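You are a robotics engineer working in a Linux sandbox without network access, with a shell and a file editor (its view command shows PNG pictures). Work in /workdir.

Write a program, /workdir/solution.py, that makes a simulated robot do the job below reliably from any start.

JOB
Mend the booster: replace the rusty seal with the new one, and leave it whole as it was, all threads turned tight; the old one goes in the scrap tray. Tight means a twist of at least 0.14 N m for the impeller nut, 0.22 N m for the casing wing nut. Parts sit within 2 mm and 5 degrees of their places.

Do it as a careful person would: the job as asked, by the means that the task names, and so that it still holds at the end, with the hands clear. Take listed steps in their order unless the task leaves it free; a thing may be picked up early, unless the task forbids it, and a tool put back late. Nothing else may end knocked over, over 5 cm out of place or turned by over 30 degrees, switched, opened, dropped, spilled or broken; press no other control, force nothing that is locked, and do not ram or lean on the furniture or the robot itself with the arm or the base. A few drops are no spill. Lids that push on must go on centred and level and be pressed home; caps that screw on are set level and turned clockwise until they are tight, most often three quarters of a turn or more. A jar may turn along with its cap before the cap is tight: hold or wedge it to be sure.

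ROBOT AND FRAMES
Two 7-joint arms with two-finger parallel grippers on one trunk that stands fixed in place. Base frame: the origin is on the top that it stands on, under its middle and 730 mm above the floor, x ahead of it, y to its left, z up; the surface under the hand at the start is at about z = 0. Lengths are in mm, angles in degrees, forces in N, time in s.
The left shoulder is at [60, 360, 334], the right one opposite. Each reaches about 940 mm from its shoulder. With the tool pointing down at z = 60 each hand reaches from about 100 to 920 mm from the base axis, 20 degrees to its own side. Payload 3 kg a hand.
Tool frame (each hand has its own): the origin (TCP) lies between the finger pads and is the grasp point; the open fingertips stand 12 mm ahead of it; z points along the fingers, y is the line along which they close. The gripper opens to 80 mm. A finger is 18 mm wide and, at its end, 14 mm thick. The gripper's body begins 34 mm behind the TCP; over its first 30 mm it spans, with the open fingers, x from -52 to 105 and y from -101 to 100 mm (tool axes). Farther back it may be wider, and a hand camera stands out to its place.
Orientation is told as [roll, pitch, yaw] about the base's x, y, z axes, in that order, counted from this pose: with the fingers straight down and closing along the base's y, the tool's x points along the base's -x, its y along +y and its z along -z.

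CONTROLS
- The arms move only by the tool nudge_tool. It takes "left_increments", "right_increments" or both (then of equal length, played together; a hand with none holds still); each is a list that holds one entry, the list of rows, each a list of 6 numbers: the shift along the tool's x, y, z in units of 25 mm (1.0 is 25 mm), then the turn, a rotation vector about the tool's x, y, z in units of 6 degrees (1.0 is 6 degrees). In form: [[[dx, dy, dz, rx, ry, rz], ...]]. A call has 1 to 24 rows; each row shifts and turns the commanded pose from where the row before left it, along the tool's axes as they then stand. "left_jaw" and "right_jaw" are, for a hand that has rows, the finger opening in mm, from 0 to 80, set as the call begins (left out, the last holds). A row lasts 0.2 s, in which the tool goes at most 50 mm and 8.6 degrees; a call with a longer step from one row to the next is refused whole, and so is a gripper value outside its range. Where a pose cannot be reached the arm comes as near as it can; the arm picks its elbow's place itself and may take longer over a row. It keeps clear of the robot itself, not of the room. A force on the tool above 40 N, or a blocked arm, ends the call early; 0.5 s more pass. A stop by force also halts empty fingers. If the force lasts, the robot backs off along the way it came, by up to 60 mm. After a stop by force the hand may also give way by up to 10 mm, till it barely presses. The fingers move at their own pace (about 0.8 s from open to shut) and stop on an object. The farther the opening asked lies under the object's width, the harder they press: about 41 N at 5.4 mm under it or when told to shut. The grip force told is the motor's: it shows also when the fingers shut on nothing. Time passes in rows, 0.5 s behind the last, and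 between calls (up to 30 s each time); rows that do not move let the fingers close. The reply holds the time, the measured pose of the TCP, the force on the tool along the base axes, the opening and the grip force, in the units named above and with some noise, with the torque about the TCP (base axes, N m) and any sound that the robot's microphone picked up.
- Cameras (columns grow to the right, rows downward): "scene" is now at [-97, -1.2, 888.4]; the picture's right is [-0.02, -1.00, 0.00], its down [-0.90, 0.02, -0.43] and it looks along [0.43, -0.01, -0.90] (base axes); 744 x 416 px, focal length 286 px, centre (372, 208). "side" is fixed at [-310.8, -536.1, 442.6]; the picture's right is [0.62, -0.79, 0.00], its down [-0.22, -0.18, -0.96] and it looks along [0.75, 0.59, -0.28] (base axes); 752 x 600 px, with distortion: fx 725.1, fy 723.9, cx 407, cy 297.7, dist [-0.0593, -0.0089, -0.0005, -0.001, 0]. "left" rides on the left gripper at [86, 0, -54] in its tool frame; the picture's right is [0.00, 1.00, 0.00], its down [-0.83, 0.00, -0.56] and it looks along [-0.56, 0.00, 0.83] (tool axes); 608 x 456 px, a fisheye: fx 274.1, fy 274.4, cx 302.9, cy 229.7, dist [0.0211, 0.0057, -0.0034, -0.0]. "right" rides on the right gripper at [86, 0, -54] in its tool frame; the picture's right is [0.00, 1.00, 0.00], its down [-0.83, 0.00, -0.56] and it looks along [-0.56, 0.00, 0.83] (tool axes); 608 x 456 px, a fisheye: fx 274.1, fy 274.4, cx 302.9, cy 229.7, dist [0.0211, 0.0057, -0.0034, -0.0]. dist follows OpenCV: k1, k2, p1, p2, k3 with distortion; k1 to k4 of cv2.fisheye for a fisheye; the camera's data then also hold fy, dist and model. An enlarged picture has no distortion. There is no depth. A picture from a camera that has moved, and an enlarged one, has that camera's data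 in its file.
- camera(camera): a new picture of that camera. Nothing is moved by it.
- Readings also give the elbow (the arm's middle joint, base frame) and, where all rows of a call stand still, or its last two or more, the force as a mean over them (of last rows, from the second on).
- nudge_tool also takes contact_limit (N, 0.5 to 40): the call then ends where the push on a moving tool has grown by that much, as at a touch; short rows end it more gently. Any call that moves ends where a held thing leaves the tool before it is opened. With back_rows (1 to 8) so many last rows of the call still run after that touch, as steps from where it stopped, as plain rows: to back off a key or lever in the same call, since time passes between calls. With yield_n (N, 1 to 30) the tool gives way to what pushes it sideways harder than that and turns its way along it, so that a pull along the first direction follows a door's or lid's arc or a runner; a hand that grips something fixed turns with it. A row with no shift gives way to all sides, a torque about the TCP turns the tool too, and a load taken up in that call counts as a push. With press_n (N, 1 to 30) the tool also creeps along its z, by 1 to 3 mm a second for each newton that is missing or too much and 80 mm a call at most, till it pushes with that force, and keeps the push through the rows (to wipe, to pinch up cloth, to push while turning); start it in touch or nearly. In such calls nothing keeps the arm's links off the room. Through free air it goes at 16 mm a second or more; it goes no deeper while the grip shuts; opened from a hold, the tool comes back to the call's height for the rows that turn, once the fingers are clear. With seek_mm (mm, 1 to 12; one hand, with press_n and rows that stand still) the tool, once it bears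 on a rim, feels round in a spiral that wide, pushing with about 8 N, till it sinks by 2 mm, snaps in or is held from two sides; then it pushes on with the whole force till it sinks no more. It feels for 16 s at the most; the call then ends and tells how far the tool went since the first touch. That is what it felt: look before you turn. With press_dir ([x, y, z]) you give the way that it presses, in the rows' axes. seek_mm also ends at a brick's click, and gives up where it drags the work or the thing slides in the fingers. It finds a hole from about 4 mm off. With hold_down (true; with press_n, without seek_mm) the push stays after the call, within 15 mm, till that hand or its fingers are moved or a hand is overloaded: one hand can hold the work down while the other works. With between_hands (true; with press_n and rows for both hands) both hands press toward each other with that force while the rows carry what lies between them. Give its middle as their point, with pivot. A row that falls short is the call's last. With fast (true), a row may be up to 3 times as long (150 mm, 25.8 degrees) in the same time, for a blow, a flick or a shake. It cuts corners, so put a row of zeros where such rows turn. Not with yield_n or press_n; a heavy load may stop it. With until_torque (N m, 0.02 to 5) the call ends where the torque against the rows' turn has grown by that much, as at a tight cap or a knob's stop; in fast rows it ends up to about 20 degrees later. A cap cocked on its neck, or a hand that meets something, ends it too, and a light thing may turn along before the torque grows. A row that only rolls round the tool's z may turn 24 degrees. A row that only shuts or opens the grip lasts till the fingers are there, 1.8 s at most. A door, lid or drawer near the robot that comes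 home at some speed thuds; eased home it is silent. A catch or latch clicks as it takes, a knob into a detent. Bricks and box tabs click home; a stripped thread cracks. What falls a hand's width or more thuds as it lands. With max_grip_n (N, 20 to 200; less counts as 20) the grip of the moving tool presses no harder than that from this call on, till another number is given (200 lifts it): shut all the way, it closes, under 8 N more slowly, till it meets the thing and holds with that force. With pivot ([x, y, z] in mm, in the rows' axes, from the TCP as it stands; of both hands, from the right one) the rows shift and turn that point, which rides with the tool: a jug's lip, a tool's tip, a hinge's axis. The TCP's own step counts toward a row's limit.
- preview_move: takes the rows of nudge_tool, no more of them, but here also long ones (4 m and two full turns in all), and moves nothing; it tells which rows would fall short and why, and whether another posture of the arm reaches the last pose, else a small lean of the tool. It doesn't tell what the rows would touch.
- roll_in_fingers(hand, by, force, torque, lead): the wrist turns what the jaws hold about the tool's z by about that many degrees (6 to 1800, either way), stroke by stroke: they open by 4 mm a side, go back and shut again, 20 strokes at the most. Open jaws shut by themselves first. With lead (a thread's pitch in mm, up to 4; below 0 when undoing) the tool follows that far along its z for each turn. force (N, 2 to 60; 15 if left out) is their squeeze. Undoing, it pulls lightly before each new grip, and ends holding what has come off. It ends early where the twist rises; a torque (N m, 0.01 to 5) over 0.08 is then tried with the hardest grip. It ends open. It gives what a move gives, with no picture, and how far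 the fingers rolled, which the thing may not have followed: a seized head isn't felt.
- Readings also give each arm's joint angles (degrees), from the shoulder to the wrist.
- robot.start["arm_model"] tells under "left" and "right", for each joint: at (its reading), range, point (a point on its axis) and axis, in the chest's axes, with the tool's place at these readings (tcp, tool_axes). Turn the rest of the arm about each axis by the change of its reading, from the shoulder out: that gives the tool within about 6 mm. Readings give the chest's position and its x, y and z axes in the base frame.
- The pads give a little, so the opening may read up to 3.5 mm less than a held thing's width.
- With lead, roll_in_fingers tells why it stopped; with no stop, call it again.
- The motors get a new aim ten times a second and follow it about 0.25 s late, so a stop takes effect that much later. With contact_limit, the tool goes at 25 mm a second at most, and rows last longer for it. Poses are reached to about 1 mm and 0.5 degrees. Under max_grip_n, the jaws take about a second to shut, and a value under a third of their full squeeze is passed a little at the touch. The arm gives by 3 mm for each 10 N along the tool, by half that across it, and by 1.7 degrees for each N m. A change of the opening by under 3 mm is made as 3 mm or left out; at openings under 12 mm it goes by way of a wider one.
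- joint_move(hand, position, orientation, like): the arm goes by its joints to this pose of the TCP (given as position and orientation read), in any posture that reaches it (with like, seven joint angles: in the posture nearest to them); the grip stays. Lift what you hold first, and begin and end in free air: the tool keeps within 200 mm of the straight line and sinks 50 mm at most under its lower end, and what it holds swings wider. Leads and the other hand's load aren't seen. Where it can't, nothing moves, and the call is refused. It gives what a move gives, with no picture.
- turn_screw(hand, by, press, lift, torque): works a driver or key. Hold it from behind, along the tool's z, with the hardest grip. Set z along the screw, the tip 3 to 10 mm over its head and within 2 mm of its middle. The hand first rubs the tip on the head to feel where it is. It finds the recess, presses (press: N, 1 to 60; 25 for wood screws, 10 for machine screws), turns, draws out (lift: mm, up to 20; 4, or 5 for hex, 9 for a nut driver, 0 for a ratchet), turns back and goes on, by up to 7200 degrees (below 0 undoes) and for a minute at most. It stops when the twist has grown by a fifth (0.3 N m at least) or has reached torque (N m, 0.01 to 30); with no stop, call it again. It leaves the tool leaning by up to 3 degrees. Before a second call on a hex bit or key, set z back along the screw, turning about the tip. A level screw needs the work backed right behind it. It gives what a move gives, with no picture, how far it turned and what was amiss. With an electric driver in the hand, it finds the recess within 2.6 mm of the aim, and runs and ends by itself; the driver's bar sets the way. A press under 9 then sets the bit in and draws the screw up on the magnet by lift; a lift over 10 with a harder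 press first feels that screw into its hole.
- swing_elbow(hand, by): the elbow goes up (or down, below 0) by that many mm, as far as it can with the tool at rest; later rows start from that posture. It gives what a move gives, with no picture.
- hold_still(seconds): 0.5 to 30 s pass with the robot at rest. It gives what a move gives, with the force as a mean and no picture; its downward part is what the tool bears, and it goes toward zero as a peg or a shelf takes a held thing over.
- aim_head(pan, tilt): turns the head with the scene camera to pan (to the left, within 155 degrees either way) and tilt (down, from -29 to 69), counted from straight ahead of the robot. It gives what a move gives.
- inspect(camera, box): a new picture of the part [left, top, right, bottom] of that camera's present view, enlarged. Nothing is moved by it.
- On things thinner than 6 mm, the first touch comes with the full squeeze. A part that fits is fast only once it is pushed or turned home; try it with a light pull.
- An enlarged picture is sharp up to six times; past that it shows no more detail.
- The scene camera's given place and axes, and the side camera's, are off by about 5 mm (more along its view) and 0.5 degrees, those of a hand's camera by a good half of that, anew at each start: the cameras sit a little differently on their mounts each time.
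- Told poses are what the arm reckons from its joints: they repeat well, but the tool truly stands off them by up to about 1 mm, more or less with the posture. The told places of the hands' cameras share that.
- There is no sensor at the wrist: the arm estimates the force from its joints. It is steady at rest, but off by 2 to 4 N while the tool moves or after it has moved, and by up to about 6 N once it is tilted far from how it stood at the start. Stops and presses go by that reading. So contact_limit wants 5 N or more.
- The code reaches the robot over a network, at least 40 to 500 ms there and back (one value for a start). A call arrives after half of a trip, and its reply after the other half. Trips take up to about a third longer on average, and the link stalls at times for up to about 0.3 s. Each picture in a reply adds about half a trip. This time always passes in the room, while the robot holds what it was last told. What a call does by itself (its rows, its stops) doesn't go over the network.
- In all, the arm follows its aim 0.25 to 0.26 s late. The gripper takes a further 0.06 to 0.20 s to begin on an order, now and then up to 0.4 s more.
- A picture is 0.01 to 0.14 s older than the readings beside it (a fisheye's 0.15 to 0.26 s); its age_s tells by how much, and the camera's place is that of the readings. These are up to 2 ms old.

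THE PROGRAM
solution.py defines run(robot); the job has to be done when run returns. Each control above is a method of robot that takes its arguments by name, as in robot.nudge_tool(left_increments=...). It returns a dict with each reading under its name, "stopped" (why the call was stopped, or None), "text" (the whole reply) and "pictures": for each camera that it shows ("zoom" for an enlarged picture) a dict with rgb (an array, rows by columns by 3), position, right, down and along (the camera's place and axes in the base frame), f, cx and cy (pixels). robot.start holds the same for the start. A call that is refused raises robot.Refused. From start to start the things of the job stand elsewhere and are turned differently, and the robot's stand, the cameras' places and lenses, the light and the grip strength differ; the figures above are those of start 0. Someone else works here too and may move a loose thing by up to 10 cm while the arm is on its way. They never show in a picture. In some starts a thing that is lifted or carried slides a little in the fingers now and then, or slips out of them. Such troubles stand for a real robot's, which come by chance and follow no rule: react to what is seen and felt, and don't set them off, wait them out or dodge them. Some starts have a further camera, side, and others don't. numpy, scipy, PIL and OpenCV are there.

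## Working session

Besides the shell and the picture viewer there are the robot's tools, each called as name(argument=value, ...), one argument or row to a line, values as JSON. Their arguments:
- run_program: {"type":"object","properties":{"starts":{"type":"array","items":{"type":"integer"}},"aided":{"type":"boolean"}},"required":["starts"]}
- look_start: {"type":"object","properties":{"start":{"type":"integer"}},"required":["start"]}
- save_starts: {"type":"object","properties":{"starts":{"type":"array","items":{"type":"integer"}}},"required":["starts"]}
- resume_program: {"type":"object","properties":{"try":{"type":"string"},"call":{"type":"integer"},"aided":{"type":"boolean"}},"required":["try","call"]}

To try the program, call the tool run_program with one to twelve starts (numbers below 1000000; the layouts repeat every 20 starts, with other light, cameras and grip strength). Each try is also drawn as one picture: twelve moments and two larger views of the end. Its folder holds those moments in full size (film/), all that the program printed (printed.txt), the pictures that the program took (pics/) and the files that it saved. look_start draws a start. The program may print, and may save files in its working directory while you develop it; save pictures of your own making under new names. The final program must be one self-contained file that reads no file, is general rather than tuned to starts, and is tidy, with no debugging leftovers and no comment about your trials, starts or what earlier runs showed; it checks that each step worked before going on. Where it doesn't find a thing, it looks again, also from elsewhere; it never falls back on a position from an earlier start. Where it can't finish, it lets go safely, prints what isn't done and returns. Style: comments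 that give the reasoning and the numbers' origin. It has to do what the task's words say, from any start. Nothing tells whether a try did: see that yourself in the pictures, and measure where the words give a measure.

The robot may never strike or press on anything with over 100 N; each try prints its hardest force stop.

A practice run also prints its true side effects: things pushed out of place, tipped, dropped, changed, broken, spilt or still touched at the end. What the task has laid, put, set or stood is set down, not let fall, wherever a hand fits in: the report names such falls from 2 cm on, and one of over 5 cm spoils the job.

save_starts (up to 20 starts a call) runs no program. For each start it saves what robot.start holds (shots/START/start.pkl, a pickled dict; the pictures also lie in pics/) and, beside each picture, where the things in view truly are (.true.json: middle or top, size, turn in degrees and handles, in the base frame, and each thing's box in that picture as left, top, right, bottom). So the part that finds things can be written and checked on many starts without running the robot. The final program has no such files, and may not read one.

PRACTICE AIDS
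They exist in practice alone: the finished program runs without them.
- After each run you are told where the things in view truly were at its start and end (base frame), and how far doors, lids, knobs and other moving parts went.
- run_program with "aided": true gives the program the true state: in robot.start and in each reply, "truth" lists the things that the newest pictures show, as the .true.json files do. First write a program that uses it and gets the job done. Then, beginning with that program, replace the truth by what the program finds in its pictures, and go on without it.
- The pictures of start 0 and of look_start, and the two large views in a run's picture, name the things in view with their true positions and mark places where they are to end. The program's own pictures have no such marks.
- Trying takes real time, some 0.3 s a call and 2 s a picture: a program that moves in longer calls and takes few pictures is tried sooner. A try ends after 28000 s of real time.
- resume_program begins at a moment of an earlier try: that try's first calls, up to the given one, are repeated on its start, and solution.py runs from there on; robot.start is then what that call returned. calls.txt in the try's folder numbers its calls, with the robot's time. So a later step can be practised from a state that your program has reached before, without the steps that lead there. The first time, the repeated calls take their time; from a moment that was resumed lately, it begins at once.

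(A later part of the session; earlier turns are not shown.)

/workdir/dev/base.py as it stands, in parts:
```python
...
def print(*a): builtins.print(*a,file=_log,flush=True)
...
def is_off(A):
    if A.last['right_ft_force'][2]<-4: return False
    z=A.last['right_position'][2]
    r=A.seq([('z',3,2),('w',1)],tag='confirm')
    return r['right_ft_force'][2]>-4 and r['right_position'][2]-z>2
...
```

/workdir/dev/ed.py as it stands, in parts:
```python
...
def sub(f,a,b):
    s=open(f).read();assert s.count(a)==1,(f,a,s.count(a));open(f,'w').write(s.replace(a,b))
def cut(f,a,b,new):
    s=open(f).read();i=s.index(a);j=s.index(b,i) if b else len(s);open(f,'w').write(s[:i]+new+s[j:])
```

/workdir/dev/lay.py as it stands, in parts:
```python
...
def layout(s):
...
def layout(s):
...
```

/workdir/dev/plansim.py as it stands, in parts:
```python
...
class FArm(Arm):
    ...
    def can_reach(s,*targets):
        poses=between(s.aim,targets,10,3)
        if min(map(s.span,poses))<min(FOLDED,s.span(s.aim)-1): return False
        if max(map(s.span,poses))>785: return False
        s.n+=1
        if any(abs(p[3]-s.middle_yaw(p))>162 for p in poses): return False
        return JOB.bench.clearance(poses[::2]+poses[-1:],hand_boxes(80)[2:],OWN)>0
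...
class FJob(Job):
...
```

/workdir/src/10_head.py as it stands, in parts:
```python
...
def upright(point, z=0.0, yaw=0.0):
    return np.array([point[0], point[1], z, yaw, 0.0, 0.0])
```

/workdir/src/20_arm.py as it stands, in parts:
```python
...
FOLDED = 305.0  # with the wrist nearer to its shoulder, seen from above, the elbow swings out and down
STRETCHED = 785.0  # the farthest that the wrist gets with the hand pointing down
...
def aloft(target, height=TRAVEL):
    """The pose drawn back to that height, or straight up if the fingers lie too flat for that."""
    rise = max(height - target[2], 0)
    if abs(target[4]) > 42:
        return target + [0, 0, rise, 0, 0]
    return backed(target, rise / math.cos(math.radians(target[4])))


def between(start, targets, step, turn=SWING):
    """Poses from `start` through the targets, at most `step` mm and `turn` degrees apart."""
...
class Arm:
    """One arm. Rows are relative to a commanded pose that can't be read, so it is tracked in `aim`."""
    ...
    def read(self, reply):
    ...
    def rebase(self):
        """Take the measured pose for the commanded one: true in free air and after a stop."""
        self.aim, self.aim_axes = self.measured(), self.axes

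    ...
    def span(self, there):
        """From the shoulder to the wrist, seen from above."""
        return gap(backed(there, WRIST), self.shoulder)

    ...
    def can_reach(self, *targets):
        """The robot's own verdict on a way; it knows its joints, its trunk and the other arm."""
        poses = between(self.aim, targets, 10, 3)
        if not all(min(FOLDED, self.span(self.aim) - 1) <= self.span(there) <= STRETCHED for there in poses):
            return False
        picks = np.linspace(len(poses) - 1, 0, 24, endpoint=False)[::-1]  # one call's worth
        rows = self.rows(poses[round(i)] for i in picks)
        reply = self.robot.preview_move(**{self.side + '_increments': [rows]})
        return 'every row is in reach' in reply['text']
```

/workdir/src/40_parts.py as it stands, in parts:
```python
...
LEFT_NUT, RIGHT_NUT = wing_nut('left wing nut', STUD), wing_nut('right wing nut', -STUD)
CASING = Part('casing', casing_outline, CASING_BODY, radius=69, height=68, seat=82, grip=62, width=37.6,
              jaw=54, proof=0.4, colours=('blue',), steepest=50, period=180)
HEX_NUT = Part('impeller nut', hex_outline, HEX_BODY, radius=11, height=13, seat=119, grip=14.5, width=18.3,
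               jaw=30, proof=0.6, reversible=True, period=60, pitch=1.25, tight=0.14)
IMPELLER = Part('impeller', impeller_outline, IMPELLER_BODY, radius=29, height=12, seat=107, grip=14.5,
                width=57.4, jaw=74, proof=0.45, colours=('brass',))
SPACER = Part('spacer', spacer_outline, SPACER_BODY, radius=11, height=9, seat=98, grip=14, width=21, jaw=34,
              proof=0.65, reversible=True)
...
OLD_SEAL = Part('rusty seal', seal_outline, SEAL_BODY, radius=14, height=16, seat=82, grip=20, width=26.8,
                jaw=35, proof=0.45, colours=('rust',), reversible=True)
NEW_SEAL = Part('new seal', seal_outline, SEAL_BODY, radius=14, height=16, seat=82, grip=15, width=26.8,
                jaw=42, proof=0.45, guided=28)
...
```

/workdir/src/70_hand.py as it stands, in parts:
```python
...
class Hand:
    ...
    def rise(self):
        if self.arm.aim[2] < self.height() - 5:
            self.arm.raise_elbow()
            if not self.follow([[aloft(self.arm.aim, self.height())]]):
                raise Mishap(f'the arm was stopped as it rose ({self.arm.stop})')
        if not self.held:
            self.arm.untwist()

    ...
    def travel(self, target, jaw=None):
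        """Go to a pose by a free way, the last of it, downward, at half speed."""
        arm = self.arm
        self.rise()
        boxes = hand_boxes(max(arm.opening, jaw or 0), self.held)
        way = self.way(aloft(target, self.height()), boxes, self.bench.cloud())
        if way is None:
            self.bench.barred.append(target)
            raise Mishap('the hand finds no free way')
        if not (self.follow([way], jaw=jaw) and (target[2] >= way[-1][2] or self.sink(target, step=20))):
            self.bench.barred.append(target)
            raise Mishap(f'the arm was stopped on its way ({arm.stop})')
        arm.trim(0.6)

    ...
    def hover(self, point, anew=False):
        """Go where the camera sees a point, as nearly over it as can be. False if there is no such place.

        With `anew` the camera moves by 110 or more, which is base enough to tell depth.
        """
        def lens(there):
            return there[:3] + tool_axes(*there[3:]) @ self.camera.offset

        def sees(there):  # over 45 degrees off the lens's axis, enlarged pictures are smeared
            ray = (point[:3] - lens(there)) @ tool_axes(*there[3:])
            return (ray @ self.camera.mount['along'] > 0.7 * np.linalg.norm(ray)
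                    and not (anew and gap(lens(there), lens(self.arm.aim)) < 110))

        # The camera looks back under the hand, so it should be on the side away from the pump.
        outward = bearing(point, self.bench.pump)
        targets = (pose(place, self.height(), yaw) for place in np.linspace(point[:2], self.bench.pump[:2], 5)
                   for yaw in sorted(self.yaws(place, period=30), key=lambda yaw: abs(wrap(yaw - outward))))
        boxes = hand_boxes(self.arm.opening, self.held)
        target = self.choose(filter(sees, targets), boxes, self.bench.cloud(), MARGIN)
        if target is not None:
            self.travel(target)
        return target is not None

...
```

```bash
cd /workdir && cat src/60_bench.py src/80_job.py
```

```text
# ------------------------------------------------------------------ keeping clear

MARGIN = 6.0  # between the hand and anything that it isn't meant to touch
ROOMY = 12.0  # the same where there is a choice of place
WORKPLACE = 575.0  # of the bench to each side of the pump


def hand_boxes(opening, load=None):
    """The hand as boxes [middle, half size] in tool axes, as measured in pictures and by touch."""
    half = opening / 2
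    boxes = [[(0, 0, 2), (9.5, half + 14.5, 10.4)],  # fingers
             [(0, 0, -21), (11, half + 27, 13)],  # their shanks
             [(0, 0, -95), (27, 103, 61)],  # body
             [(27, 0, -67), (81, 17, 26)],  # camera and its bracket
             [(0, 0, -175), (46, 46, 90)]]  # flange and last joint
    if load:
        boxes.append([(0, 0, load.grip - load.height / 2), (load.radius, load.radius, load.height / 2)])
    return np.array(boxes)


def balls(strokes, radius):
    points = strokes.mean(1)
    return np.column_stack([points, np.full(len(points), radius)])


def moved(cloud, where):
    return np.column_stack([placed(cloud[:, :3], where), cloud[:, 3]])


def motor_cloud():
    """Base plate, shaft, motor, terminal box, feet, lugs and studs, as balls [x, y, z, radius]."""
    cloud = [balls(rectangle(58, 66, 4, 16), 6), balls(line((0, 0, 82), (0, 0, SHAFT_TOP - 6), 6), 6)]
    cloud += [balls(circle(37, z, count=24), 10) for z in (15, 30, 45, 60, 75)]
    cloud += [balls(rectangle(9, 20, z, 5) + [54, 0, 0], 5) for z in (30, 45, 60)]
    for side in (-STUD, STUD):
        cloud += [balls(rectangle(11, 5, 10, 3) + [0, 0.97 * side, 0], 8),
                  balls(line((0, 0.7 * side, 72), (0, 1.1 * side, 72), 3), 11),
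                  balls(line((0, side, 80), (0, side, STUD_TOP), 10), 4)]
    return np.concatenate(cloud)


def part_cloud(part):
    if part is CASING:
        return np.concatenate([balls(circle(31, z, count=20), 10) for z in (10, 35)] + [
            balls(circle(11, 60, count=8), 9), balls(line((0, -65, 37), (0, 65, 37), 10), 11),
            balls(line((-30, 0, 29), (-55, 0, 29), 3), 17)])
    return np.concatenate([balls(circle(part.radius - 4, z, count=12), 4) for z in (4, part.height - 4)])


def leaflet_cloud(slim=False):
    """Its face and the prop behind, oversize for the head camera's error; `slim` is true size low down."""
    sizes = {z: np.interp(z, (100, 200), (0 if slim else 14, 14)) for z in range(0, 266, 15)}
    return np.concatenate([balls(line((x, -207 - size, z), (x, 207 + size, z), 30), size)
                           for z, size in sizes.items() for x in (0.577 * z, 193 - 0.15 * z)])


def wall_cloud(ahead, left):
    """Balls so large that they are flat, set 25 nearer for the head camera's error."""
    return np.array([[ahead + 1e5, 0, 0, 1e5 + 25], [0, left + 1e5, 0, 1e5 + 25]])


def neighbour_cloud():
    """The next workplace, on the right: low parts at its border, and its own leaflet farther in."""
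    return np.concatenate([balls(line((-150, -WORKPLACE - y, z), (400, -WORKPLACE - y, z), 22), 25)
                           for y, z in [(25, 20), (65, 20), *((160, z) for z in range(20, 280, 35))]])


def robot_cloud(shoulder):
    """The left arm's base, and the head's post with its pedestal and the crossbar that juts out ahead."""
    x, y = shoulder * [1, -1]
    return np.concatenate([balls(line((x, y, 0), (x, y, 420), 14), 95), balls(circle(32, 25, count=12), 16),
                           balls(line((0, 0, 50), (0, 0, 85), 3), 30),
                           *(balls(line((-100, side, 104), (68, side, 104), 14), 8) for side in (-14, 14))])


class Bench:
    """What stands where, and how near the hand would come to it."""

    def __init__(self, shoulder):
        self.shoulder = shoulder
        self.pump = self.tray = self.leaflet = self.walls = None
        self.barred = []  # poses that the arm failed to get to
        for part in PARTS:
            part.where = part.home = part.pickup = None
            part.fallen = False

    def cloud(self, *ignored, homes=False, slim=False):
        """Everything but these parts; with `homes`, also the others as they will stand when set aside."""
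        clouds = [robot_cloud(self.shoulder), wall_cloud(*self.walls), moved(motor_cloud(), self.pump),
                  moved(leaflet_cloud(slim), self.leaflet), moved(neighbour_cloud(), self.pump)]
        clouds += [moved(balls(rectangle(52.5, 42.5, z, 18), 3.5), self.tray) for z in (10, 22.5)]
        for part in PARTS:
            if part not in ignored and part.where is not None:
                clouds.append(moved(part_cloud(part), part.where))
            if part not in ignored and homes and part.home is not None:
                clouds.append(moved(part_cloud(part), upright(part.home, 0, part.home[3])))
        return np.concatenate(clouds)

    def seat(self, part):
        return upright(self.pump[:3] + spin(self.pump[3]) @ [0, part.side, 0], part.seat, self.pump[3])

    def vacant(self, places, part):
        """Those of the places at which nothing else is known to be."""
        others = [[*other.where[:2], other.where[2] + other.height / 2, min(other.radius, 30)]
                  for other in PARTS if other is not part and other.where is not None]
        for *middle, radius in [*self.cloud(part), *others, [*self.pump[:3], 52]]:
            places = places[np.linalg.norm(places - middle, axis=1) > radius + 1]
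        return places

    def explains(self, part, where):
        """True if what looks like the part there is its twin, or something known that lies on the bench."""
        if on_bench(where):
            return not len(self.vacant(placed([[0, 0, part.height / 2]], where), part))
        return any(np.linalg.norm(other.where[:3] - where[:3]) < 10 for other in PARTS
                   if other.body is part.body and other is not part and other.where is not None)

    def holds(self, point):
        """True for the part of the bench that belongs to this job, less a hand's breadth at its sides."""
        return (point[0] > 40 and (point[:2] < self.walls).all()
                and abs(point[1] - self.pump[1]) < WORKPLACE - 90)

    def stations(self, start, step):
        """Points, `step` apart, that cover the bench as far as the hand's camera gets."""
        return [spot for spot in start + grid(690, step)
                if self.holds(spot) and gap(spot, self.shoulder) < STRETCHED + 55]

    def bars(self, there):
        return any(gap(aloft(there), aloft(failed)) < 20 and np.abs(there[3:] - failed[3:]).max() < 20
                   for failed in self.barred)

    def clearance(self, poses, boxes, cloud):
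        """The least distance between the hand and anything else over these poses, up to 30."""
        least = 30.0
        for there in poses:
            axes = tool_axes(*there[3:])
            near = cloud[np.linalg.norm(cloud[:, :3] - backed(there, 110)[:3], axis=1) - cloud[:, 3] < 260]
            outside = np.abs(((near[:, :3] - there[:3]) @ axes)[:, None] - boxes[:, 0]) - boxes[:, 1]
            inside = np.minimum(outside.max(2), 0)
            distances = (np.linalg.norm(np.maximum(outside, 0), axis=2) + inside).min(1)
            # The wrist's bend lies 88 toward the shoulder and reaches 135 to each side.
            for side in (-65, 0, 65):
                bend = there[:3] - WRIST * axes[:, 2] + spin(bearing(there, self.shoulder)) @ [88, side, 0]
                distances = np.minimum(distances, np.linalg.norm(near[:, :3] - bend, axis=1) - 78)
            least = (distances - near[:, 3]).min(initial=least)
        return least

    def free_spots(self, part):
        """Places in reach with room for a part, the handiest first; none beside the head's post."""
        cloud = self.cloud(part, homes=True)
        spots = [spot for spot in BENCH + grid(600, 15) if self.holds(spot) and spot[0] > 120
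                 and FOLDED + 15 < gap(spot, self.shoulder) < STRETCHED - 25
                 and (np.linalg.norm(cloud[:, :2] - spot[:2], axis=1) - cloud[:, 3]).min() > part.radius + 20]
        handy = self.shoulder + [360, 100]  # where the wrist is free to turn and lean
        return sorted(spots, key=lambda spot: gap(spot, self.pump) + 1.5 * gap(spot, handy))

    def hinders(self, part, home, room):
        """True if the part, set aside like that, would leave the hand less room at another."""
        body = moved(part_cloud(part), upright(home, 0, home[3]))
        return any(self.clearance([there], hand_boxes(other.jaw, other), body) < room
                   for other in PARTS if other is not part
                   for there in (other.home, other.pickup) if there is not None and gap(there, home) < 220)

# ------------------------------------------------------------------ the job

PUSH = 28.0  # a push fit takes up to 25 N; the robot stops at 40
GIVE = 0.3  # mm that the arm yields along the tool for each N
LOWEST = 102.0  # for the TCP over the shaft: below it the camera's bracket meets a stud
TRAY_FLOOR = 4.0
TURNS = 5.5  # that a nut runs freely; both threads have about six
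DOUBT = 0.35  # N m: the twist's reading scatters by 0.07, and this is five times that
SHUT = (4, 0, 0)  # a twirl's wait for the fingers: 0.8 s


class Job(Hand):
    """The work on the pump."""

    def __init__(self, robot):
        super().__init__(robot)
        self.idle = [0.0]  # what the twist reads while a nut runs freely; its zero is off by up to 0.3

    # -- getting to know the bench

    def survey(self, pan):
        """The head camera shows roughly where everything is. False if the pump or the leaflet is in doubt."""
        bench = self.bench
        self.robot.aim_head(pan=pan, tilt=64)  # then the whole bench is in view
        head = View(self.robot.camera(camera='scene')['pictures']['scene'])
        head.learn_wood()
        scores, places = zip(spot_pump(head), spot_leaflet(head), spot_tray(head), spot_seal(head))
        bench.pump, bench.leaflet, bench.tray, NEW_SEAL.where = places
        bench.walls = spot_walls(head)
        return min(scores[:2]) > SPOTTED

    def measure_pump(self):
        """Views all round the pump give its place and the hand camera's mounting error together."""
        bench, views = self.bench, []
        self.arm.go(pose(bench.pump, 400, 45), pose(bench.pump, 260, 90), rest=1)  # in over the leaflet
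        self.camera.learn_wood()
        view = self.camera.look(bench.pump[:3] + [0, 0, STUD_TOP], 100)
        starts = [upright(bench.pump, 0, yaw) for yaw in range(-12, 13, 3)]
        rough = search(view, closed_pump(), starts, grid(35, 1), 1.0)[1]
        # Turning the hand shows the camera's error across its view, shifting it the error along it.
        for shift, z, yaw in (((0, 0), 178, 90), ((0, 0), 178, 0), ((0, 0), 178, 180),
                              ((0, 55), 190, 90), ((-45, -15), 215, 90), ((45, -15), 215, 90)):
            if not self.arm.go(pose(rough[:2] + shift, z, yaw), rest=1):
                raise Trouble(f'the arm was stopped over the pump ({self.arm.stop})')
            views.append(self.camera.look(rough[:3] + [0, 0, STUD_TOP], 85))
        error, pump, shares = calibrate(views, closed_pump(), rough)
        if np.median(shares) < SEEN:
            return False
        for where in (bench.leaflet, bench.tray, NEW_SEAL.where):  # the head camera's error shifts all alike
            where[:2] += pump[:2] - bench.pump[:2]
        self.camera.error, bench.pump = error, pump
        for part in STACK + [OLD_SEAL]:
            part.where = bench.seat(part)
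        return True

    def find_pump(self):
        """Both arms get out of the head camera's view; the left one stays there."""
        left = Arm(self.robot, 'left')
        left.go(pose(left.aim, max(left.aim[2], 400), 0), pose((430, 380), 650, 0))
        for pan in (0, 20, -20):
            self.arm.go(pose(self.arm.aim, max(self.arm.aim[2], 400), 0), pose((470, -400), 480, 0), jaw=80)
            if self.survey(pan) and self.measure_pump():
                return
        raise Trouble("the pump isn't to be seen")

    def share_bench(self, seal):
        """Plan where the parts will stand, so that the hand keeps its room at the new seal and the tray.

        The casing takes most room, so it gets the first place that leaves some for all the others.
        """
        self.find(seal)
        stripped = self.bench.cloud(*PARTS)
        seal.pickup = self.choose_grip(seal, stripped)
        OLD_SEAL.home = self.choose_tray_pose(OLD_SEAL, stripped)
        leans = {part: 0.0 for part in STACK[::-1] if part is not CASING}
        if seal.pickup is not None and seal.pickup[4]:
            leans = {seal: seal.pickup[4], **leans}
        for rooms in ([ROOMY], [ROOMY, MARGIN]):
            for CASING.home in self.homes(CASING, rooms=rooms):
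                if self.house(leans, rooms):
                    return
        raise Trouble('there is no room on the bench for the parts')

    def house(self, leans, rooms):
        """Give each of these parts a home that allows its lean, or else none of them."""
        for part, lean in leans.items():
            part.home = next(self.homes(part, lean, rooms=rooms), None)
            if part.home is None:
                for other in leans:
                    other.home = None
                return False
        return True

    def work_yaw(self, part):
        """The studs must pass beside the hand's body; with the casing, the camera must see both lugs."""
        return self.bench.pump[3] + (0 if part is CASING else 90)

    def on_pump(self, part):
        """Look whether a part is on its shaft or stud, and note its height and yaw there.

        One that has slipped may lie askew and stand in the hand's way, so the first look is from afar.
        """
        seat, close = self.bench.seat(part), max(SHAFT_TOP, part.seat + part.height) + 32
        for z in [TRAVEL] * part.fallen + [close]:
            above = pose(seat, z, self.work_yaw(part))
            if gap(self.arm.aim, seat) < 3 and self.arm.aim[2] > z - 8:
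                self.follow([[above]], step=20, jaw=part.jaw)
            else:
                self.travel(above, jaw=part.jaw)
            view = self.camera.look(seat[:3] + [0, 0, part.height], part.radius + 22)
            lifts = np.outer(np.arange(-2, STUD_TOP - part.seat, 0.5), [0, 0, 1])
            where, share = fit(view, part, seat, lifts, 0.5, 180 if part.pitch else 0)
            if share < 0.45:  # less than on the bench, as the shaft hides some of it
                return False
        # The picture tells heights to about a millimetre; the finer check is by touch.
        part.where = upright(seat, where[2] if where[2] > part.seat + 2.5 else part.seat, where[3])
        part.fallen = False
        return True

    def is_seated(self, part):
        return self.on_pump(part) and part.where[2] == part.seat

    # -- nuts

    def grip_nut(self, nut, offset):
        """Grip a nut on its thread, with the wrist about `offset` degrees from the middle of its range."""
        yaw = self.arm.middle_yaw(nut.where) + offset
        target = pose(nut.where, nut.where[2] + nut.grip, yaw + wrap(nut.where[3] - yaw, nut.period))
        self.arm.go(backed(target, 30))
        if not self.grasp(nut, target):
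            raise Mishap(f"the {nut.name} couldn't be gripped")

    def stroke(self, nut, turn, **options):
        """Shut the fingers and turn, following the thread."""
        wait = [SHUT] if self.arm.opening > nut.width + 4 else []
        return self.arm.twirl(*wait, (math.ceil(abs(turn) / ROLL), turn, nut.pitch * turn / 360), (1, 0, 0),
                              jaw=0, **options)

    def regrip(self, nut, foot, turn):
        """Open, and roll the hand back round a nut whose foot is at that height."""
        arm = self.arm
        target = pose(self.bench.seat(nut), max(foot, nut.seat) + nut.grip, arm.aim[3])
        lift = 5 if nut.side else 0  # for the fingers' shanks to pass over the casing's inlet
        shift = arm.rows([target + [0, 0, lift, 0, 0]])
        arm.aim, arm.aim_axes = target + [0, 0, lift, 0, 0], tool_axes(target[3])
        if not arm.twirl((3, 0, 0), (math.ceil(abs(turn) / ROLL), turn, 0), (2, 0, -lift),
                         jaw=nut.jaw, lead_in=shift):
            self.release(upright(target, foot))
            raise Mishap(f'the fingers were stopped at the {nut.name}')
        arm.trim(0.6)

    def is_fast(self):
        """A light pull. The arm gives some 3 mm for 10 N, so on a threaded nut the hand stays behind."""
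        before = self.arm.position[2]
        self.arm.twirl((2, 0, 3.5), (1, 0, 0))
        return self.arm.position[2] - before < 2.2

    def unscrew(self, nut):
        """Half a turn brings wings and flats back as they stood, so that is the length of a stroke."""
        foot, end = nut.where[2], self.arm.middle_yaw(nut.where) + 90
        loose = nut.seat + 3.8 * nut.pitch  # from here on it may be off its thread
        self.grip_nut(nut, -30)
        if foot > loose and not self.is_fast():
            return
        for _ in range(24):
            turn = end - self.arm.aim[3]
            self.stroke(nut, turn)
            foot += 0.85 * nut.pitch * turn / 360  # the nut lags in the fingers
            if foot > loose and not self.is_fast():
                return
            self.regrip(nut, foot, -180)
        self.release(self.bench.seat(nut))
        raise Trouble(f"the {nut.name} doesn't come off")

    def start_thread(self, nut):
        """Set the held nut on its thread and turn it till it takes. Returns how far it has turned."""
        arm = self.arm
        turn = arm.middle_yaw(self.bench.seat(nut)) - 90 - arm.aim[3]
        for _ in range(3):
            self.lower(nut.seat + 3 * nut.pitch, 6)
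            self.stroke(nut, turn)
            if self.is_fast():
                return -turn
            arm.twirl((math.ceil(-turn / ROLL), -turn, 0))
        raise Mishap(f"the {nut.name} doesn't take its thread")

    def is_tight(self, nut):
        """The twist is felt beyond doubt, or it forces the fingers apart.

        The weakest grip is 25 N. On flats 11 long, less the pads' give, that takes 0.2 N m.
        """
        arm = self.arm
        return arm.twist - np.median(self.idle[-10:]) > nut.tight + DOUBT or arm.opening > nut.width + 1.2

    def drive(self, nut, turn, step):
        """Turn the held nut down by up to `turn` degrees, `step` at a time, and let go. True if it got tight.

        The robot's own torque stop is set off by a fast stroke's noise, so it serves only as a guard.
        """
        arm, foot, tight = self.arm, self.carried()[2], False
        end = arm.middle_yaw(self.bench.seat(nut)) - 90
        while turn > 2 and not tight:
            if arm.aim[3] < end + 2:
                self.regrip(nut, foot, 180)
            before = arm.aim[3]
            if self.stroke(nut, -min(step, turn, before - end), until_torque=0.7) and step > 90:
                self.idle.append(arm.twist)
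            gone = max(before - arm.aim[3], 2)  # so that a blocked hand doesn't try for ever
            turn, foot, tight = turn - gone, foot - nut.pitch * gone / 360, self.is_tight(nut)
        self.release(self.bench.seat(nut))
        return tight

    def run_down(self, nut):
        """Screw the held nut on, till just short of its seat."""
        self.drive(nut, 360 * TURNS - self.start_thread(nut), 180)
        if not self.is_seated(nut):
            raise Mishap(f'the {nut.name} binds before it is down')

    def turn_tight(self, nut, step):
        """Take a fresh, square grip on a nut and turn it till it is tight. Returns its yaw before that.

        A nut that has stopped a brisk turn, 8 degrees a step, still yields to a slow one.
        """
        if not self.is_seated(nut):
            raise Mishap(f"the {nut.name} isn't to be seen on its seat")
        yaw = nut.where[3]
        self.grip_nut(nut, 40)
        if not self.drive(nut, 3 * 360, step):  # one that looks seated may still be 2.5 mm up
            raise Trouble(f"the {nut.name} doesn't get tight")
        return yaw

    def tighten_wings(self, *nuts):
        """They take turns, as one alone would tilt the casing."""
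        for step, nut in itertools.product((8, 1.5), nuts):
            self.turn_tight(nut, step)

    def tighten_hex(self, nut):
        """Flats slip sooner than wings, so this takes several grips, and the camera checks the angle.

        Some 15 degrees past its first stop the nut takes about 0.3 N m, twice what is asked.
        """
        self.turn_tight(nut, 8)
        yaws = [self.turn_tight(nut, 1.5) for _ in range(4)]
        while -wrap(np.diff(yaws), nut.period).sum() < 15 and len(yaws) < 12:  # or till it yields no more
            yaws.append(self.turn_tight(nut, 1.5))

    # -- taking apart

    def take_off(self, part):
        """Take a part that `on_pump` has just seen off its shaft or stud."""
        if part.pitch:
            self.unscrew(part)
            return
        if not self.grasp(part, pose(part.where, part.where[2] + part.grip, self.arm.aim[3])):
            raise Mishap(f"the {part.name} couldn't be gripped")
        if not self.move(self.arm.raised(STUD_TOP + 3 - self.carried()[2]), step=4):
            self.release(self.carried())
            raise Mishap(f"the {part.name} doesn't come off")

    def remove(self, part):
        """Get a part off the pump and standing on the bench."""
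        self.reserve(part)
        if self.on_pump(part):
            self.take_off(part)
            self.park()
            return
        if not self.suits(part, self.stand(part), self.bench.cloud(part, homes=True)):
            self.reserve(part)
            self.take(part)
            self.park()

    def tray_poses(self, part):
        """Poses for setting a part on the tray's floor; close to the shoulder the hand has to lean."""
        tray = self.bench.tray
        for lean in (0, 12, 20, 28):
            dip = part.radius * math.sin(math.radians(lean))  # of its rim, from which it rocks upright
            for shift in sorted(grid(30, 10), key=np.linalg.norm):
                spot = tray[:3] + spin(tray[3]) @ shift + [0, 0, TRAY_FLOOR + dip]
                for yaw in self.yaws(spot, tray[3]):
                    yield backed(pose(spot, spot[2], yaw, lean), part.grip)

    def choose_tray_pose(self, part, cloud):
        target = self.choose(self.tray_poses(part), hand_boxes(part.jaw, part), cloud, 4)
        if target is None:
            raise Trouble('the hand has no room at the scrap tray')
        return target

    def is_in_tray(self, part):
        self.find_tray()
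        where = self.sight(part, upright(self.bench.tray, TRAY_FLOOR), 42, 0)
        part.fallen = where is None
        part.where = part.where if part.fallen else where
        return not part.fallen

    def put_in_tray(self, part):
        self.find_tray()
        self.set_down(self.choose_tray_pose(part, self.bench.cloud()))
        if not self.is_in_tray(part):
            raise Mishap(f"the {part.name} isn't to be seen in the tray")

    def scrap(self, part):
        """Get a part off the pump and standing in the tray."""
        if self.on_pump(part):
            self.take_off(part)
        else:
            self.take(part)
        self.put_in_tray(part)

    def check_scrap(self, part):
        """Someone may have moved the part since."""
        if not self.is_in_tray(part):
            self.take(part)
            self.put_in_tray(part)

    # -- putting together

    def present(self, part):
        """Fetch a part and hold it squarely, 3 over the studs' tips."""
        over = upright(self.bench.seat(part), STUD_TOP + 3, self.bench.pump[3])
        self.take(part)
        yaw = self.work_yaw(part)
        if part is CASING:  # it has to face as it did
            yaw = self.yaws(over, over[3] - self.hold[3], 360)[0]
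        elif part.pitch:  # for a long first stroke
            yaw = self.arm.middle_yaw(over) + 140
        elif part is IMPELLER:  # its nut drags it back about that far as it gets tight
            yaw += 20
        self.travel(self.bring(over + [0, 0, 5, 0, 0, 0], yaw))
        if self.has_slid():
            raise Mishap(f'the {part.name} has slid in the fingers')
        self.arm.settle(self.bring(over, yaw))

    def lower(self, depth, force):
        """Slide the held part down to that height of its foot. Returns how far short it stops."""
        self.move(self.arm.raised(depth - self.carried()[2] - GIVE * force), step=1.5, contact_limit=force)
        return self.carried()[2] - depth

    def press_home(self, part, force):
        """Push on a part's top with the fingertips. Returns how far over its seat it then stands."""
        arm = self.arm
        above = pose(self.bench.seat(part), *arm.aim[2:4])
        arm.go(above, rest=2, jaw=16)  # the shaft is 12 thick
        touch = part.seat + part.height + FINGERTIP
        arm.go(pose(above, touch - GIVE * force, above[3]), step=0.8, rest=2, contact_limit=force + 2)
        short = arm.position[2] - touch
        arm.go(above, step=10)
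        arm.rebase()
        return short

    def push_on(self, part):
        """Slide the held part down its shaft or studs, and press it home if it is a tight fit."""
        depth = max(part.seat, LOWEST + GIVE * PUSH - part.grip)
        if self.lower(depth, 7) > 1 and self.carried()[2] < SHAFT_TOP - 3:  # else it stands on the tip
            self.lower(depth, PUSH)
        short = self.carried()[2] - part.seat
        if short > part.guided:
            raise Mishap(f"the {part.name} doesn't go on")
        self.release(self.carried())
        for force in (PUSH, PUSH + 4, PUSH + 8):
            if short > 0.9:
                short = self.press_home(part, force)
        if short > 1.5 or not self.is_seated(part):  # of the 2 mm allowed, 0.5 is left to the measurement
            raise Mishap(f"the {part.name} doesn't go home")

    def install(self, part):
        if (part.fallen or not on_bench(part.where)) and self.on_pump(part):  # left there by a mishap
            self.remove(part)
        self.present(part)
        if part.pitch:
            self.run_down(part)
        else:
            self.push_on(part)
        part.home = part.pickup = None

    # -- the whole

    def empty_hand(self):
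        if self.held:
            self.move(self.arm.raised(max(STUD_TOP + 3 - self.carried()[2], 0)), step=4)
            self.park()

    def persist(self, step, *parts):
        """Do a step; after a mishap set down what is in the hand and begin it again."""
        for _ in range(5):
            try:
                self.empty_hand()
                step(*parts)
                return
            except Mishap as mishap:
                print(f'Trying again: {mishap}.')
        raise Trouble('the same step went wrong five times')

    def plan(self):
        """The steps, as (words, method, its parts)."""
        def each(words, step, *parts):
            return [(f'{words} the {part.name}', step, part) for part in parts]

        return [('find the pump', self.find_pump), ('find the scrap tray', self.find_tray),
                ('find the new seal', self.share_bench, NEW_SEAL),
                *each('take off', self.remove, *STACK),
                ('scrap the rusty seal', self.scrap, OLD_SEAL),
                *each('put on', self.install, NEW_SEAL, SPACER, IMPELLER, HEX_NUT),
                ('tighten the impeller nut', self.tighten_hex, HEX_NUT),
                *each('put on', self.install, CASING, RIGHT_NUT, LEFT_NUT),
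                ('tighten the wing nuts', self.tighten_wings, LEFT_NUT, RIGHT_NUT),
                ('check the scrap tray', self.check_scrap, OLD_SEAL)]

    def withdraw(self):
        """Set down whatever is still held, and lift the hand clear."""
        arm = self.arm
        try:
            self.empty_hand()
        except (Trouble, self.robot.Refused) as trouble:
            print(f'Not set aside: {trouble}.')
        if self.held:  # then on whatever lies under it
            arm.go(arm.raised(-self.carried()[2] - 3), step=3, contact_limit=8)
            self.release(self.carried())
        arm.go(aloft(arm.aim), pose(aloft(arm.aim), max(arm.aim[2], 330), arm.aim[3]))

    def mend(self):
        steps = self.plan()
        try:
            while steps:
                self.persist(*steps[0][1:])
                steps.pop(0)
        except (Trouble, self.robot.Refused) as trouble:
            print(f'Stopped: {trouble}.')
        finally:
            self.withdraw()
            undone = ', '.join(step[0] for step in steps)
            print(f'Not done: {undone}.' if steps else 'The booster is mended.')


def run(robot):
    Job(robot).mend()
```

```bash
cd /workdir && cat dev/plansim.py; cat dev/spyjob.py; cat dev/full.py; cat dev/t43.py; ls runs | tail -20; tail -30 runs/094_start520/calls.txt | cut -c1-200; cat runs/094_start520/printed.txt
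```

```text
import sys,time; sys.path.insert(0,'/workdir/dev')
from lay import *
OWN=np.array([[60,360,z,101] for z in range(0,420,30)]+[[60,360,333,118]]+[[0,0,z,35] for z in range(0,120,20)],float)
class FArm(Arm):
    def __init__(s): s.shoulder=np.array([60,-360.]); s.opening=80; s.n=0; s.stop=''
    def can_reach(s,*targets):
        poses=between(s.aim,targets,10,3)
        if min(map(s.span,poses))<min(FOLDED,s.span(s.aim)-1): return False
        if max(map(s.span,poses))>785: return False
        s.n+=1
        if any(abs(p[3]-s.middle_yaw(p))>162 for p in poses): return False
        return JOB.bench.clearance(poses[::2]+poses[-1:],hand_boxes(80)[2:],OWN)>0
    position=property(lambda s: s.aim[:3].copy())
    def untwist(s): pass
    def raise_elbow(s): pass
    def trim(s,g): pass
    def go(s,*t,jaw=None,**o):
        s.aim=t[-1].copy(); s.top=max([getattr(s,'top',0)]+[p[2] for p in t])
        if jaw is not None: s.opening=jaw
        return True
class FJob(Job):
    def __init__(s,b): s.arm=FArm(); s.bench=b; s.held=None; s.arm.aim=pose(b.pump,215,90); s.camera=type('C',(),{'offset':np.array([86,0,-54.]),'mount':{'along':np.array([-.56,0,.83])}})
    def is_bare(s,*a): return True
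    def find(s,p): s.hover(p.where)
def carry(job,part,target):
    job.held=part; job.arm.opening=part.width; part.where=None; job.travel(backed(target,25)); job.arm.aim=target.copy(); job.held=None
def fetch(job,part,out):
    job.hover(part.where); t=job.choose_grip(part,job.bench.cloud(part))
    if t is None: raise Trouble("no grip "+part.name)
    c=job.bench.clearance([t],hand_boxes(part.jaw),job.bench.cloud(part))
    if t[4] or c<10: out.append('%s lean%d c%.0f'%(part.name,t[4],c))
    if t[4]:
        if len(out)>9: raise Trouble('loop')
        job.reserve(part,t[4]); job.travel(backed(t,50),jaw=part.jaw); job.arm.aim=t.copy()
        h=part.home.copy(); h[4]=t[4]; h[2]=t[2]; carry(job,part,h); 
        c=job.bench.clearance([h],hand_boxes(part.jaw),job.bench.cloud(part)); out.append('repark c%.0f'%c)
        part.where=upright(part.home,0,part.home[3]); return fetch(job,part,out)
    job.travel(backed(t,50),jaw=part.jaw); job.arm.aim=t.copy()
    carry(job,part,pose(job.bench.seat(part),140+part.grip,job.work_yaw(part))); part.where=job.bench.seat(part); part.home=part.pickup=None
SIDE=os.environ.get('SIDE')
def sim(s,rng=None):
    global JOB
    b=layout(s)
    if rng is not None:
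        b.leaflet[:2]+=rng.normal(0,4,2); b.leaflet[3]+=rng.normal(0,1)
    JOB=job=FJob(b); out=[]; t0=time.time()
    try:
        job.hover(b.tray); job.share_bench(NEW_SEAL)
        out.append(' '.join('%d,%d'%tuple(p.home[:2]) for p in STACK))
        for part in STACK:
            job.reserve(part); job.travel(pose(job.bench.seat(part),180,job.work_yaw(part)),jaw=part.jaw)
            job.arm.aim[3]=job.arm.middle_yaw(job.bench.seat(part))+90 if part.pitch else job.arm.aim[3]
            carry(job,part,part.home); part.where=upright(part.home,0,part.home[3]+(rng.uniform(-29,29) if rng is not None and part.side else 0))
        part=OLD_SEAL; job.travel(pose(job.bench.seat(part),170,90),jaw=35); job.held=part; part.where=None; job.arm.opening=27; job.hold=np.array([0,0,20,0,0.])
        job.hover(b.tray); t=job.choose_tray_pose(part,b.cloud())
        if t is None: raise Trouble('tray')
        if t[4]: out.append('tray lean %d'%t[4])
        carry(job,part,t); part.where=upright(t,4); job.hover(b.tray)
        if SIDE:
            for part in (NEW_SEAL,HEX_NUT):
                part.fallen=True; old=part.home; part.home=None
                out.append(part.name[:9]+':'+','.join('%d'%len(list(itertools.islice(job.homes(part,l),3))) for l in (-55,-45,-30,30,15)))
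                part.fallen=False; part.home=old
        for part in [NEW_SEAL]+STACK[::-1]: fetch(job,part,out)
    except Trouble as e: out.append('FAIL %s'%e)
    print(s,'prev',job.arm.n,'top',int(job.arm.top),'%.0fs'%(time.time()-t0),' | '.join(out),flush=True)
if __name__=='__main__':
    seed=int(sys.argv[1])
    for s in map(int,sys.argv[2:]): sim(s,np.random.default_rng(seed*100+s) if seed else None)


# dev: log every fit against the truth, and fall back on the truth
TN = {'left wing nut': 'casing wing nut', 'right wing nut': 'casing wing nut', 'casing': 'blue booster casing', 'impeller nut': 'impeller nut',
      'impeller': 'closed pump impeller', 'spacer': 'white seal spacer', 'rusty seal': 'rusty seal', 'new seal': 'new seal'}
SPY = None; CAP = 1e9
def true_where(part, near, seen=True):
    ts = (SPY.seen if seen else SPY.truth).get(TN[part.name], [])
    if not ts: return None
    t = min(ts, key=lambda t: gap(t['centre'], near))
    yaw = t["yaw"] + (0 if "wing" in part.name else 90)
    c = np.array(t['centre'], float)
    if part.name == 'casing': c += spin(yaw) @ [11.3, 0, 0]
    return np.array([c[0], c[1], t['foot_top_z'][0], yaw, t.get('tilt', 0), 0])
def note_fit(kind, part, where, share, guess):
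    t = true_where(part, guess)
    SPY.pics[-1].update(kind=kind, part=part.name, where=list(map(float, where)), guess=list(map(float, guess)), share=share, true=None if t is None else t.tolist(), error=list(map(float, JOB.camera.error)), wood=None if JOB.camera.wood is None else list(map(float, JOB.camera.wood)))
    json.dump(SPY.pics, open('pics.json', 'w'))
    log('FIT', kind, part.name, where, 'share %.2f' % share, 'guess', np.round(where - guess, 1), 'true', t)
    return t
_fit = fit
def fit(view, part, guess, shifts, step, turn):
    where, share = _fit(view, part, guess, shifts, step, turn)
    note_fit('pump' if shifts[:, 2].any() else 'fit%d' % round(np.abs(shifts).max()), part, where, share, guess)
    return where, share
_persist = Job.persist
def persist(self, step, *parts):
    for part in parts: log('STEP', step.__name__, part.name, SPY.n); save_state(self, 'state_%s_%s.pkl' % (step.__name__, part.name.replace(' ', '_')))
    self.step_n = SPY.n
    return _persist(self, step, *parts)
Job.persist = persist
def print(*a):
    builtins.print(*a); log('PRINT', *a)
_slide = Hand.has_slid
def has_slid(self):
    r = _slide(self)
    note_fit('held', self.held, self.carried(), float(r), self.carried()); log('SLIDE', r)
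    return r
Hand.has_slid = has_slid
_is_bare = Hand.is_bare
def is_bare(self, spot, radius):
    r = _is_bare(self, spot, radius); SPY.pics[-1].update(kind='bare', where=list(map(float, spot)), radius=radius); json.dump(SPY.pics, open('pics.json', 'w')); log('BARE', spot, r); return r
Hand.is_bare = is_bare
_share = Job.share_bench
def share_bench(self, seal):
    _share(self, seal); log('HOMES', *[(p.name, p.home) for p in PARTS], seal.pickup)
Job.share_bench = share_bench
_ff = fit_fallen
def fit_fallen(views, part, guess, reach):
    if SPY.n > getattr(JOB, 'step_n', 0) + CAP: raise Trouble('DEV CAP')
    where, share = _ff(views, part, guess, reach)
    note_fit('fallen', part, where, share, upright(guess, guess[2]))
    log('FALLEN middle', where[:3] + attitude(where)[:, 2] * part.height / 2, 'tilt', float(np.hypot(*where[4:])))
    return where, share
_ch = Hand.choose_rescue
def choose_rescue(self, part):
    save_state(self, 'state_hold_%d.pkl' % SPY.n)
    r = _ch(self, part); log('HOLD', part.name, *r); builtins.print('salvage', part.name, 'tilt %.0f lean %.0f' % (np.hypot(*part.where[4:]), r[0][4]), r[3], SPY.n); return r
Hand.choose_rescue = choose_rescue
def dev_job(robot):
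    global SPY, JOB
    SPY = Spy(robot); JOB = Job(SPY); return JOB
def save_state(job, name='state.pkl'):
    pickle.dump(dict(error=job.camera.error, wood=job.camera.wood, lens=dict(job.camera.lens, rgb=np.zeros(np.shape(job.camera.lens['rgb'])[:2] + (0,), np.uint8)), mount=job.camera.mount, offset=job.camera.offset, pump=job.bench.pump, tray=job.bench.tray, leaflet=job.bench.leaflet, walls=job.bench.walls,
                     parts=[(p.where, p.home) for p in PARTS], lost=[p.fallen for p in PARTS], pickup=NEW_SEAL.pickup, aim=job.arm.aim, n=SPY.n, held=PARTS.index(job.held) if job.held else None, hold=job.hold), open(name, 'wb'))
def load_job(robot):
    global SPY, JOB
    import base64, zlib
    s = min(pickle.loads(zlib.decompress(base64.b64decode(STATE))), key=lambda s: np.linalg.norm(s['aim'][:3] - robot.start['right_position']))
    SPY = Spy(robot)
    SPY.start = dict(robot.start, arm_model={'right': {'point': [[60, -360, 0]]}, 'left': {'point': [[60, 360, 0]]}}, pictures={'right': s['lens']})
    JOB = job = Job(SPY)
    c = job.camera; c.error, c.wood, c.mount, c.offset = s['error'], s['wood'], s['mount'], s['offset']
    b = job.bench; b.pump, b.tray, b.leaflet = s['pump'], s['tray'], s['leaflet']; b.walls = s.get('walls', s['pump'][:2] + [438, 600])
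    for p, (w, h) in zip(PARTS, s['parts']): p.where, p.home = w, h
    NEW_SEAL.pickup = s.get('pickup')
    for p, l in zip(PARTS, s.get('lost', [])): p.fallen = l
    if s.get('held') is not None: job.held, job.hold = PARTS[s['held']], s['hold']
    for k, v in s.get('more', {}).items(): setattr(job, k, v)
    job.arm.aim = s['aim'].copy(); job.arm.rebase()
    return job
def run(robot):
    dev_job(robot).mend()
def run(robot):
    job = load_job(robot)
    part = [p for p in PARTS if p.fallen][0]
    step = job.scrap if part is OLD_SEAL else job.install if OLD_SEAL.where[2] < 50 else job.remove
    steps = job.plan(); steps = steps[[s[1:] for s in steps].index((step, part)):]
    try:
        for s in steps[:STEPS]: job.persist(*s[1:]); print('DONE', s[0], s[2].name, SPY.n)
    except Trouble as e: print('TROUBLE', e)
    job.withdraw()
STEPS = 1
088_start489
089_start424
090_start495
090_start512
091_start512
092_start512
093_start512
094_start518
094_start519
094_start520
094_start521
094_start522
094_start523
094_start524
094_start525
094_start526
094_start527
094_start528
094_start529
095_start520
342 601.4 s preview_move
343 606.4 s nudge_tool
344 607.4 s swing_elbow
345 607.5 s inspect
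346 607.8 s preview_move
347 613.0 s nudge_tool
348 614.5 s nudge_tool
349 615.9 s nudge_tool
350 617.4 s nudge_tool
351 617.5 s inspect
352 619.3 s nudge_tool
353 620.3 s nudge_tool
354 621.4 s nudge_tool
355 623.2 s nudge_tool
356 625.0 s nudge_tool
357 626.6 s nudge_tool
358 626.8 s preview_move
359 632.2 s nudge_tool
360 633.6 s nudge_tool
361 634.9 s swing_elbow
362 636.3 s nudge_tool
363 637.2 s swing_elbow
364 638.7 s nudge_tool
365 640.1 s nudge_tool
366 641.1 s swing_elbow
367 643.3 s nudge_tool
368 645.8 s nudge_tool
369 647.0 s nudge_tool
370 648.3 s nudge_tool
371 680.7 s nudge_tool
Stopped: the new seal isn't to be seen anywhere.
Not done: put on the new seal, put on the spacer, put on the impeller, put on the impeller nut, tighten the impeller nut, put on the casing, put on the right wing nut, put on the left wing nut, tighten the wing nuts, check the scrap tray.
```

```bash
cd /workdir && cat dev/lay.py; cat > /tmp/r520.py <<'EOF'
import sys; sys.path.insert(0,'/workdir/dev')
import plansim
from plansim import *
b=layout(0); job=FJob(b); plansim.JOB=job
print('pump',b.pump,'leaf',b.leaflet,'tray',b.tray,'walls',b.walls,'seal',NEW_SEAL.where)
for p,xy in ((SPACER,(331,-182)),(IMPELLER,(540,-301)),(CASING,(414,-282)),(HEX_NUT,(211,-31)),(LEFT_NUT,(152,-47)),(RIGHT_NUT,(494,-361)),(NEW_SEAL,(405,-374))):
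    p.where=upright(xy)
OLD_SEAL.where=upright(b.tray,4)
a=Arm.__new__(Arm); a.shoulder=np.array([60,-360.]); a.side='right'
a.read({'right_position':[396.6,-386.7,48.8],'right_orientation':[-0.1,-23.7,60],'right_ft_force':[0,0,0],'right_moment':[0,0,0],'right_opening':35,'right_elbow':[0,0,0],'right_joint angles':[21,11.3,-23.5,158.4,92,25.2,-151.1],'stopped':None})
a.rebase(); print('aim',a.aim,'span',a.span(a.aim),'aloft span',a.span(aloft(a.aim)), aloft(a.aim))
job.arm.aim=a.aim.copy(); job.arm.opening=35
print(job.hover(NEW_SEAL.where))
EOF
python3 /tmp/r520.py
```

```text
import sys; sys.path.insert(0,'/workdir/dev')
from off import *
def layout(s):
    d=T0(s); b=Bench(np.array([60,-360.]))
    c=d['impeller nut']['centre'] if 'impeller nut' in d else np.array(d['blue booster casing']['centre'])+[11.5,0,0]
    b.pump=upright(c); t=d['scrap tray']; b.tray=upright(t['top'],0,t['yaw'])
    l=d['booster pump leaflet']; y=l['yaw']+90; b.leaflet=upright(np.array(l['centre'])-spin(y)@[96.5,0,0],0,y)
    b.walls=b.pump[:2]+[440,600]
    NEW_SEAL.where=upright(d['new seal']['centre'])
    for p in STACK+[OLD_SEAL]: p.where=upright(b.pump[:3]+[0,p.side,0],p.seat,0)
    return b
_layout=layout
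def layout(s):
    if s<20: return _layout(s)
    r=np.random.default_rng(s); b=_layout(int(r.integers(20)))
    y=r.uniform(-15,15); b.leaflet=upright(b.pump[:3]+[r.uniform(200,295),r.uniform(-130,95),0]-spin(y)@[96.5,0,0],0,y)
    if gap(b.tray,b.pump)<190: b.tray[3]=r.uniform(0,180)
    L=moved(leaflet_cloud(),b.leaflet); d=lambda c,p:(np.linalg.norm(c[:,:2]-p[:2],axis=1)-c[:,3]).min()
    if d(L,b.tray)<60 or d(L,b.pump)<75: return layout(s+100000)
    while True:
        p=b.pump[:3]+spin(r.uniform(0,360))@[r.choice([108,144,214,182,276,131,137,151,166,130,182,172,155,128,149,223,142,155,164,150]),0,0]
        if d(b.cloud(NEW_SEAL),p)>32 and gap(p,b.tray)>70 and p[0]>80 and p[1]-b.pump[1]>-130 and d(L,p)>35: break
    NEW_SEAL.where=upright(p); return b
pump [305.5  40.    0.    0.    0.    0. ] leaf [441.69  60.1    0.    -9.     0.     0.  ] tray [ 281. -105.    0.   35.    0.    0.] walls [745.5 640. ] seal [329. 146.   0.   0.   0.   0.]
aim [ 396.6  -386.7    48.8    59.96   23.7 ] span 311.03253694342743 aloft span 304.94243954831063 [ 360.08 -449.86  215.     59.96   23.7 ]
False
```

```bash
cd /workdir && grep -n "can_reach" src/*.py; cat dev/ed.py
```

```text
src/20_arm.py:183:    def can_reach(self, *targets):
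src/70_hand.py:95:            if room > least and self.arm.can_reach(*way):
J='/workdir/src/80_job.py';H='/workdir/src/70_hand.py';P='/workdir/src/40_parts.py';A='/workdir/src/20_arm.py';V='/workdir/src/30_vision.py';B='/workdir/src/60_bench.py';C='/workdir/src/50_coarse.py'
def sub(f,a,b):
    s=open(f).read();assert s.count(a)==1,(f,a,s.count(a));open(f,'w').write(s.replace(a,b))
def cut(f,a,b,new):
    s=open(f).read();i=s.index(a);j=s.index(b,i) if b else len(s);open(f,'w').write(s[:i]+new+s[j:])
```

```bash
cd /workdir && python3 - <<'EOF'
import sys; sys.path.insert(0,'dev')
from ed import *
cut(A,"    def can_reach(self, *targets):","        picks = np.linspace",'''    def can_reach(self, start, *targets):
        """The robot's own verdict on a way; it knows its joints, its trunk and the other arm.

        The rise to `start` has to be made in any case, so the limits on the span hold only from there on.
        """
        near, far = min(FOLDED, self.span(start) - 2), max(STRETCHED, self.span(start) + 2)
        if not all(near <= self.span(there) <= far for there in between(start, targets, 10, 3)):
            return False
        poses = between(self.aim, (start, *targets), 10, 3)
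''')
sub(H,'''        # The camera looks back under the hand, so it should be on the side away from the pump.
''','''        self.rise()
        # The camera looks back under the hand, so it should be on the side away from the pump.
''')
s=open('dev/plansim.py').read()
a=s.index("    def can_reach(s,*targets):"); b=s.index("        s.n+=1")
s=s[:a]+'''    def can_reach(s,start,*targets):
        near, far = min(FOLDED, s.span(start) - 2), max(STRETCHED, s.span(start) + 2)
        if not all(near <= s.span(t) <= far for t in between(start, targets, 10, 3)): return False
        poses=between(s.aim,(start,*targets),10,3)
'''+s[b:]
open('dev/plansim.py','w').write(s)
EOF
head -20 dev/off.py; python3 /tmp/r520.py; cat dev/ps.sh; nproc
```

```text
# offline helpers
import sys,json,glob,os,math,numpy as np,cv2
src=''.join(open(f).read() for f in sorted(glob.glob('/workdir/src/*.py')))
exec(compile(src,'src','exec'),globals())
np.set_printoptions(suppress=True,linewidth=200,precision=2)
def loadpic(f):
    d=json.load(open(f[:-4]+'.json'));d['rgb']=cv2.imread(f)[:,:,::-1].copy();return d
def runpics(run):
    meta=json.load(open(f'/workdir/runs/{run}/pics.json'))
    fs=[f for f in sorted(glob.glob(f'/workdir/runs/{run}/pics/*.png'),key=lambda f:int(os.path.basename(f).split('_')[0])) if not os.path.basename(f).startswith('000')]
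    assert len(fs)>=len(meta),(len(fs),len(meta))
    for m,f in zip(meta,fs[len(fs)-len(meta):]):
        m['file']=f
    return meta
def pic(m):
    d=dict(m['pic']);d['rgb']=cv2.imread(m['file'])[:,:,::-1].copy();return d
def tru(m,name): return [t for t in (m['truth'] or []) if name in t['name']]
def draw(view,strokes,half=None,out=600,weights=None):
    mid,n=view.outline(strokes)
    c=(mid.min(0)+mid.max(0))/2;half=half or (mid.max(0)-mid.min(0)).max()*0.62
pump [305.5  40.    0.    0.    0.    0. ] leaf [441.69  60.1    0.    -9.     0.     0.  ] tray [ 281. -105.    0.   35.    0.    0.] walls [745.5 640. ] seal [329. 146.   0.   0.   0.   0.]
aim [ 396.6  -386.7    48.8    59.96   23.7 ] span 311.03253694342743 aloft span 304.94243954831063 [ 360.08 -449.86  215.     59.96   23.7 ]
True
export OMP_NUM_THREADS=1; cd /workdir; (python3 dev/plansim.py $1 0 1 2 3 4 5 6 7 8 9 > /tmp/a.txt 2>&1 &  python3 dev/plansim.py $1 10 11 12 13 14 15 16 17 18 19 > /tmp/b.txt 2>&1; wait); cat /tmp/a.txt /tmp/b.txt | cut -c1-230
2
```

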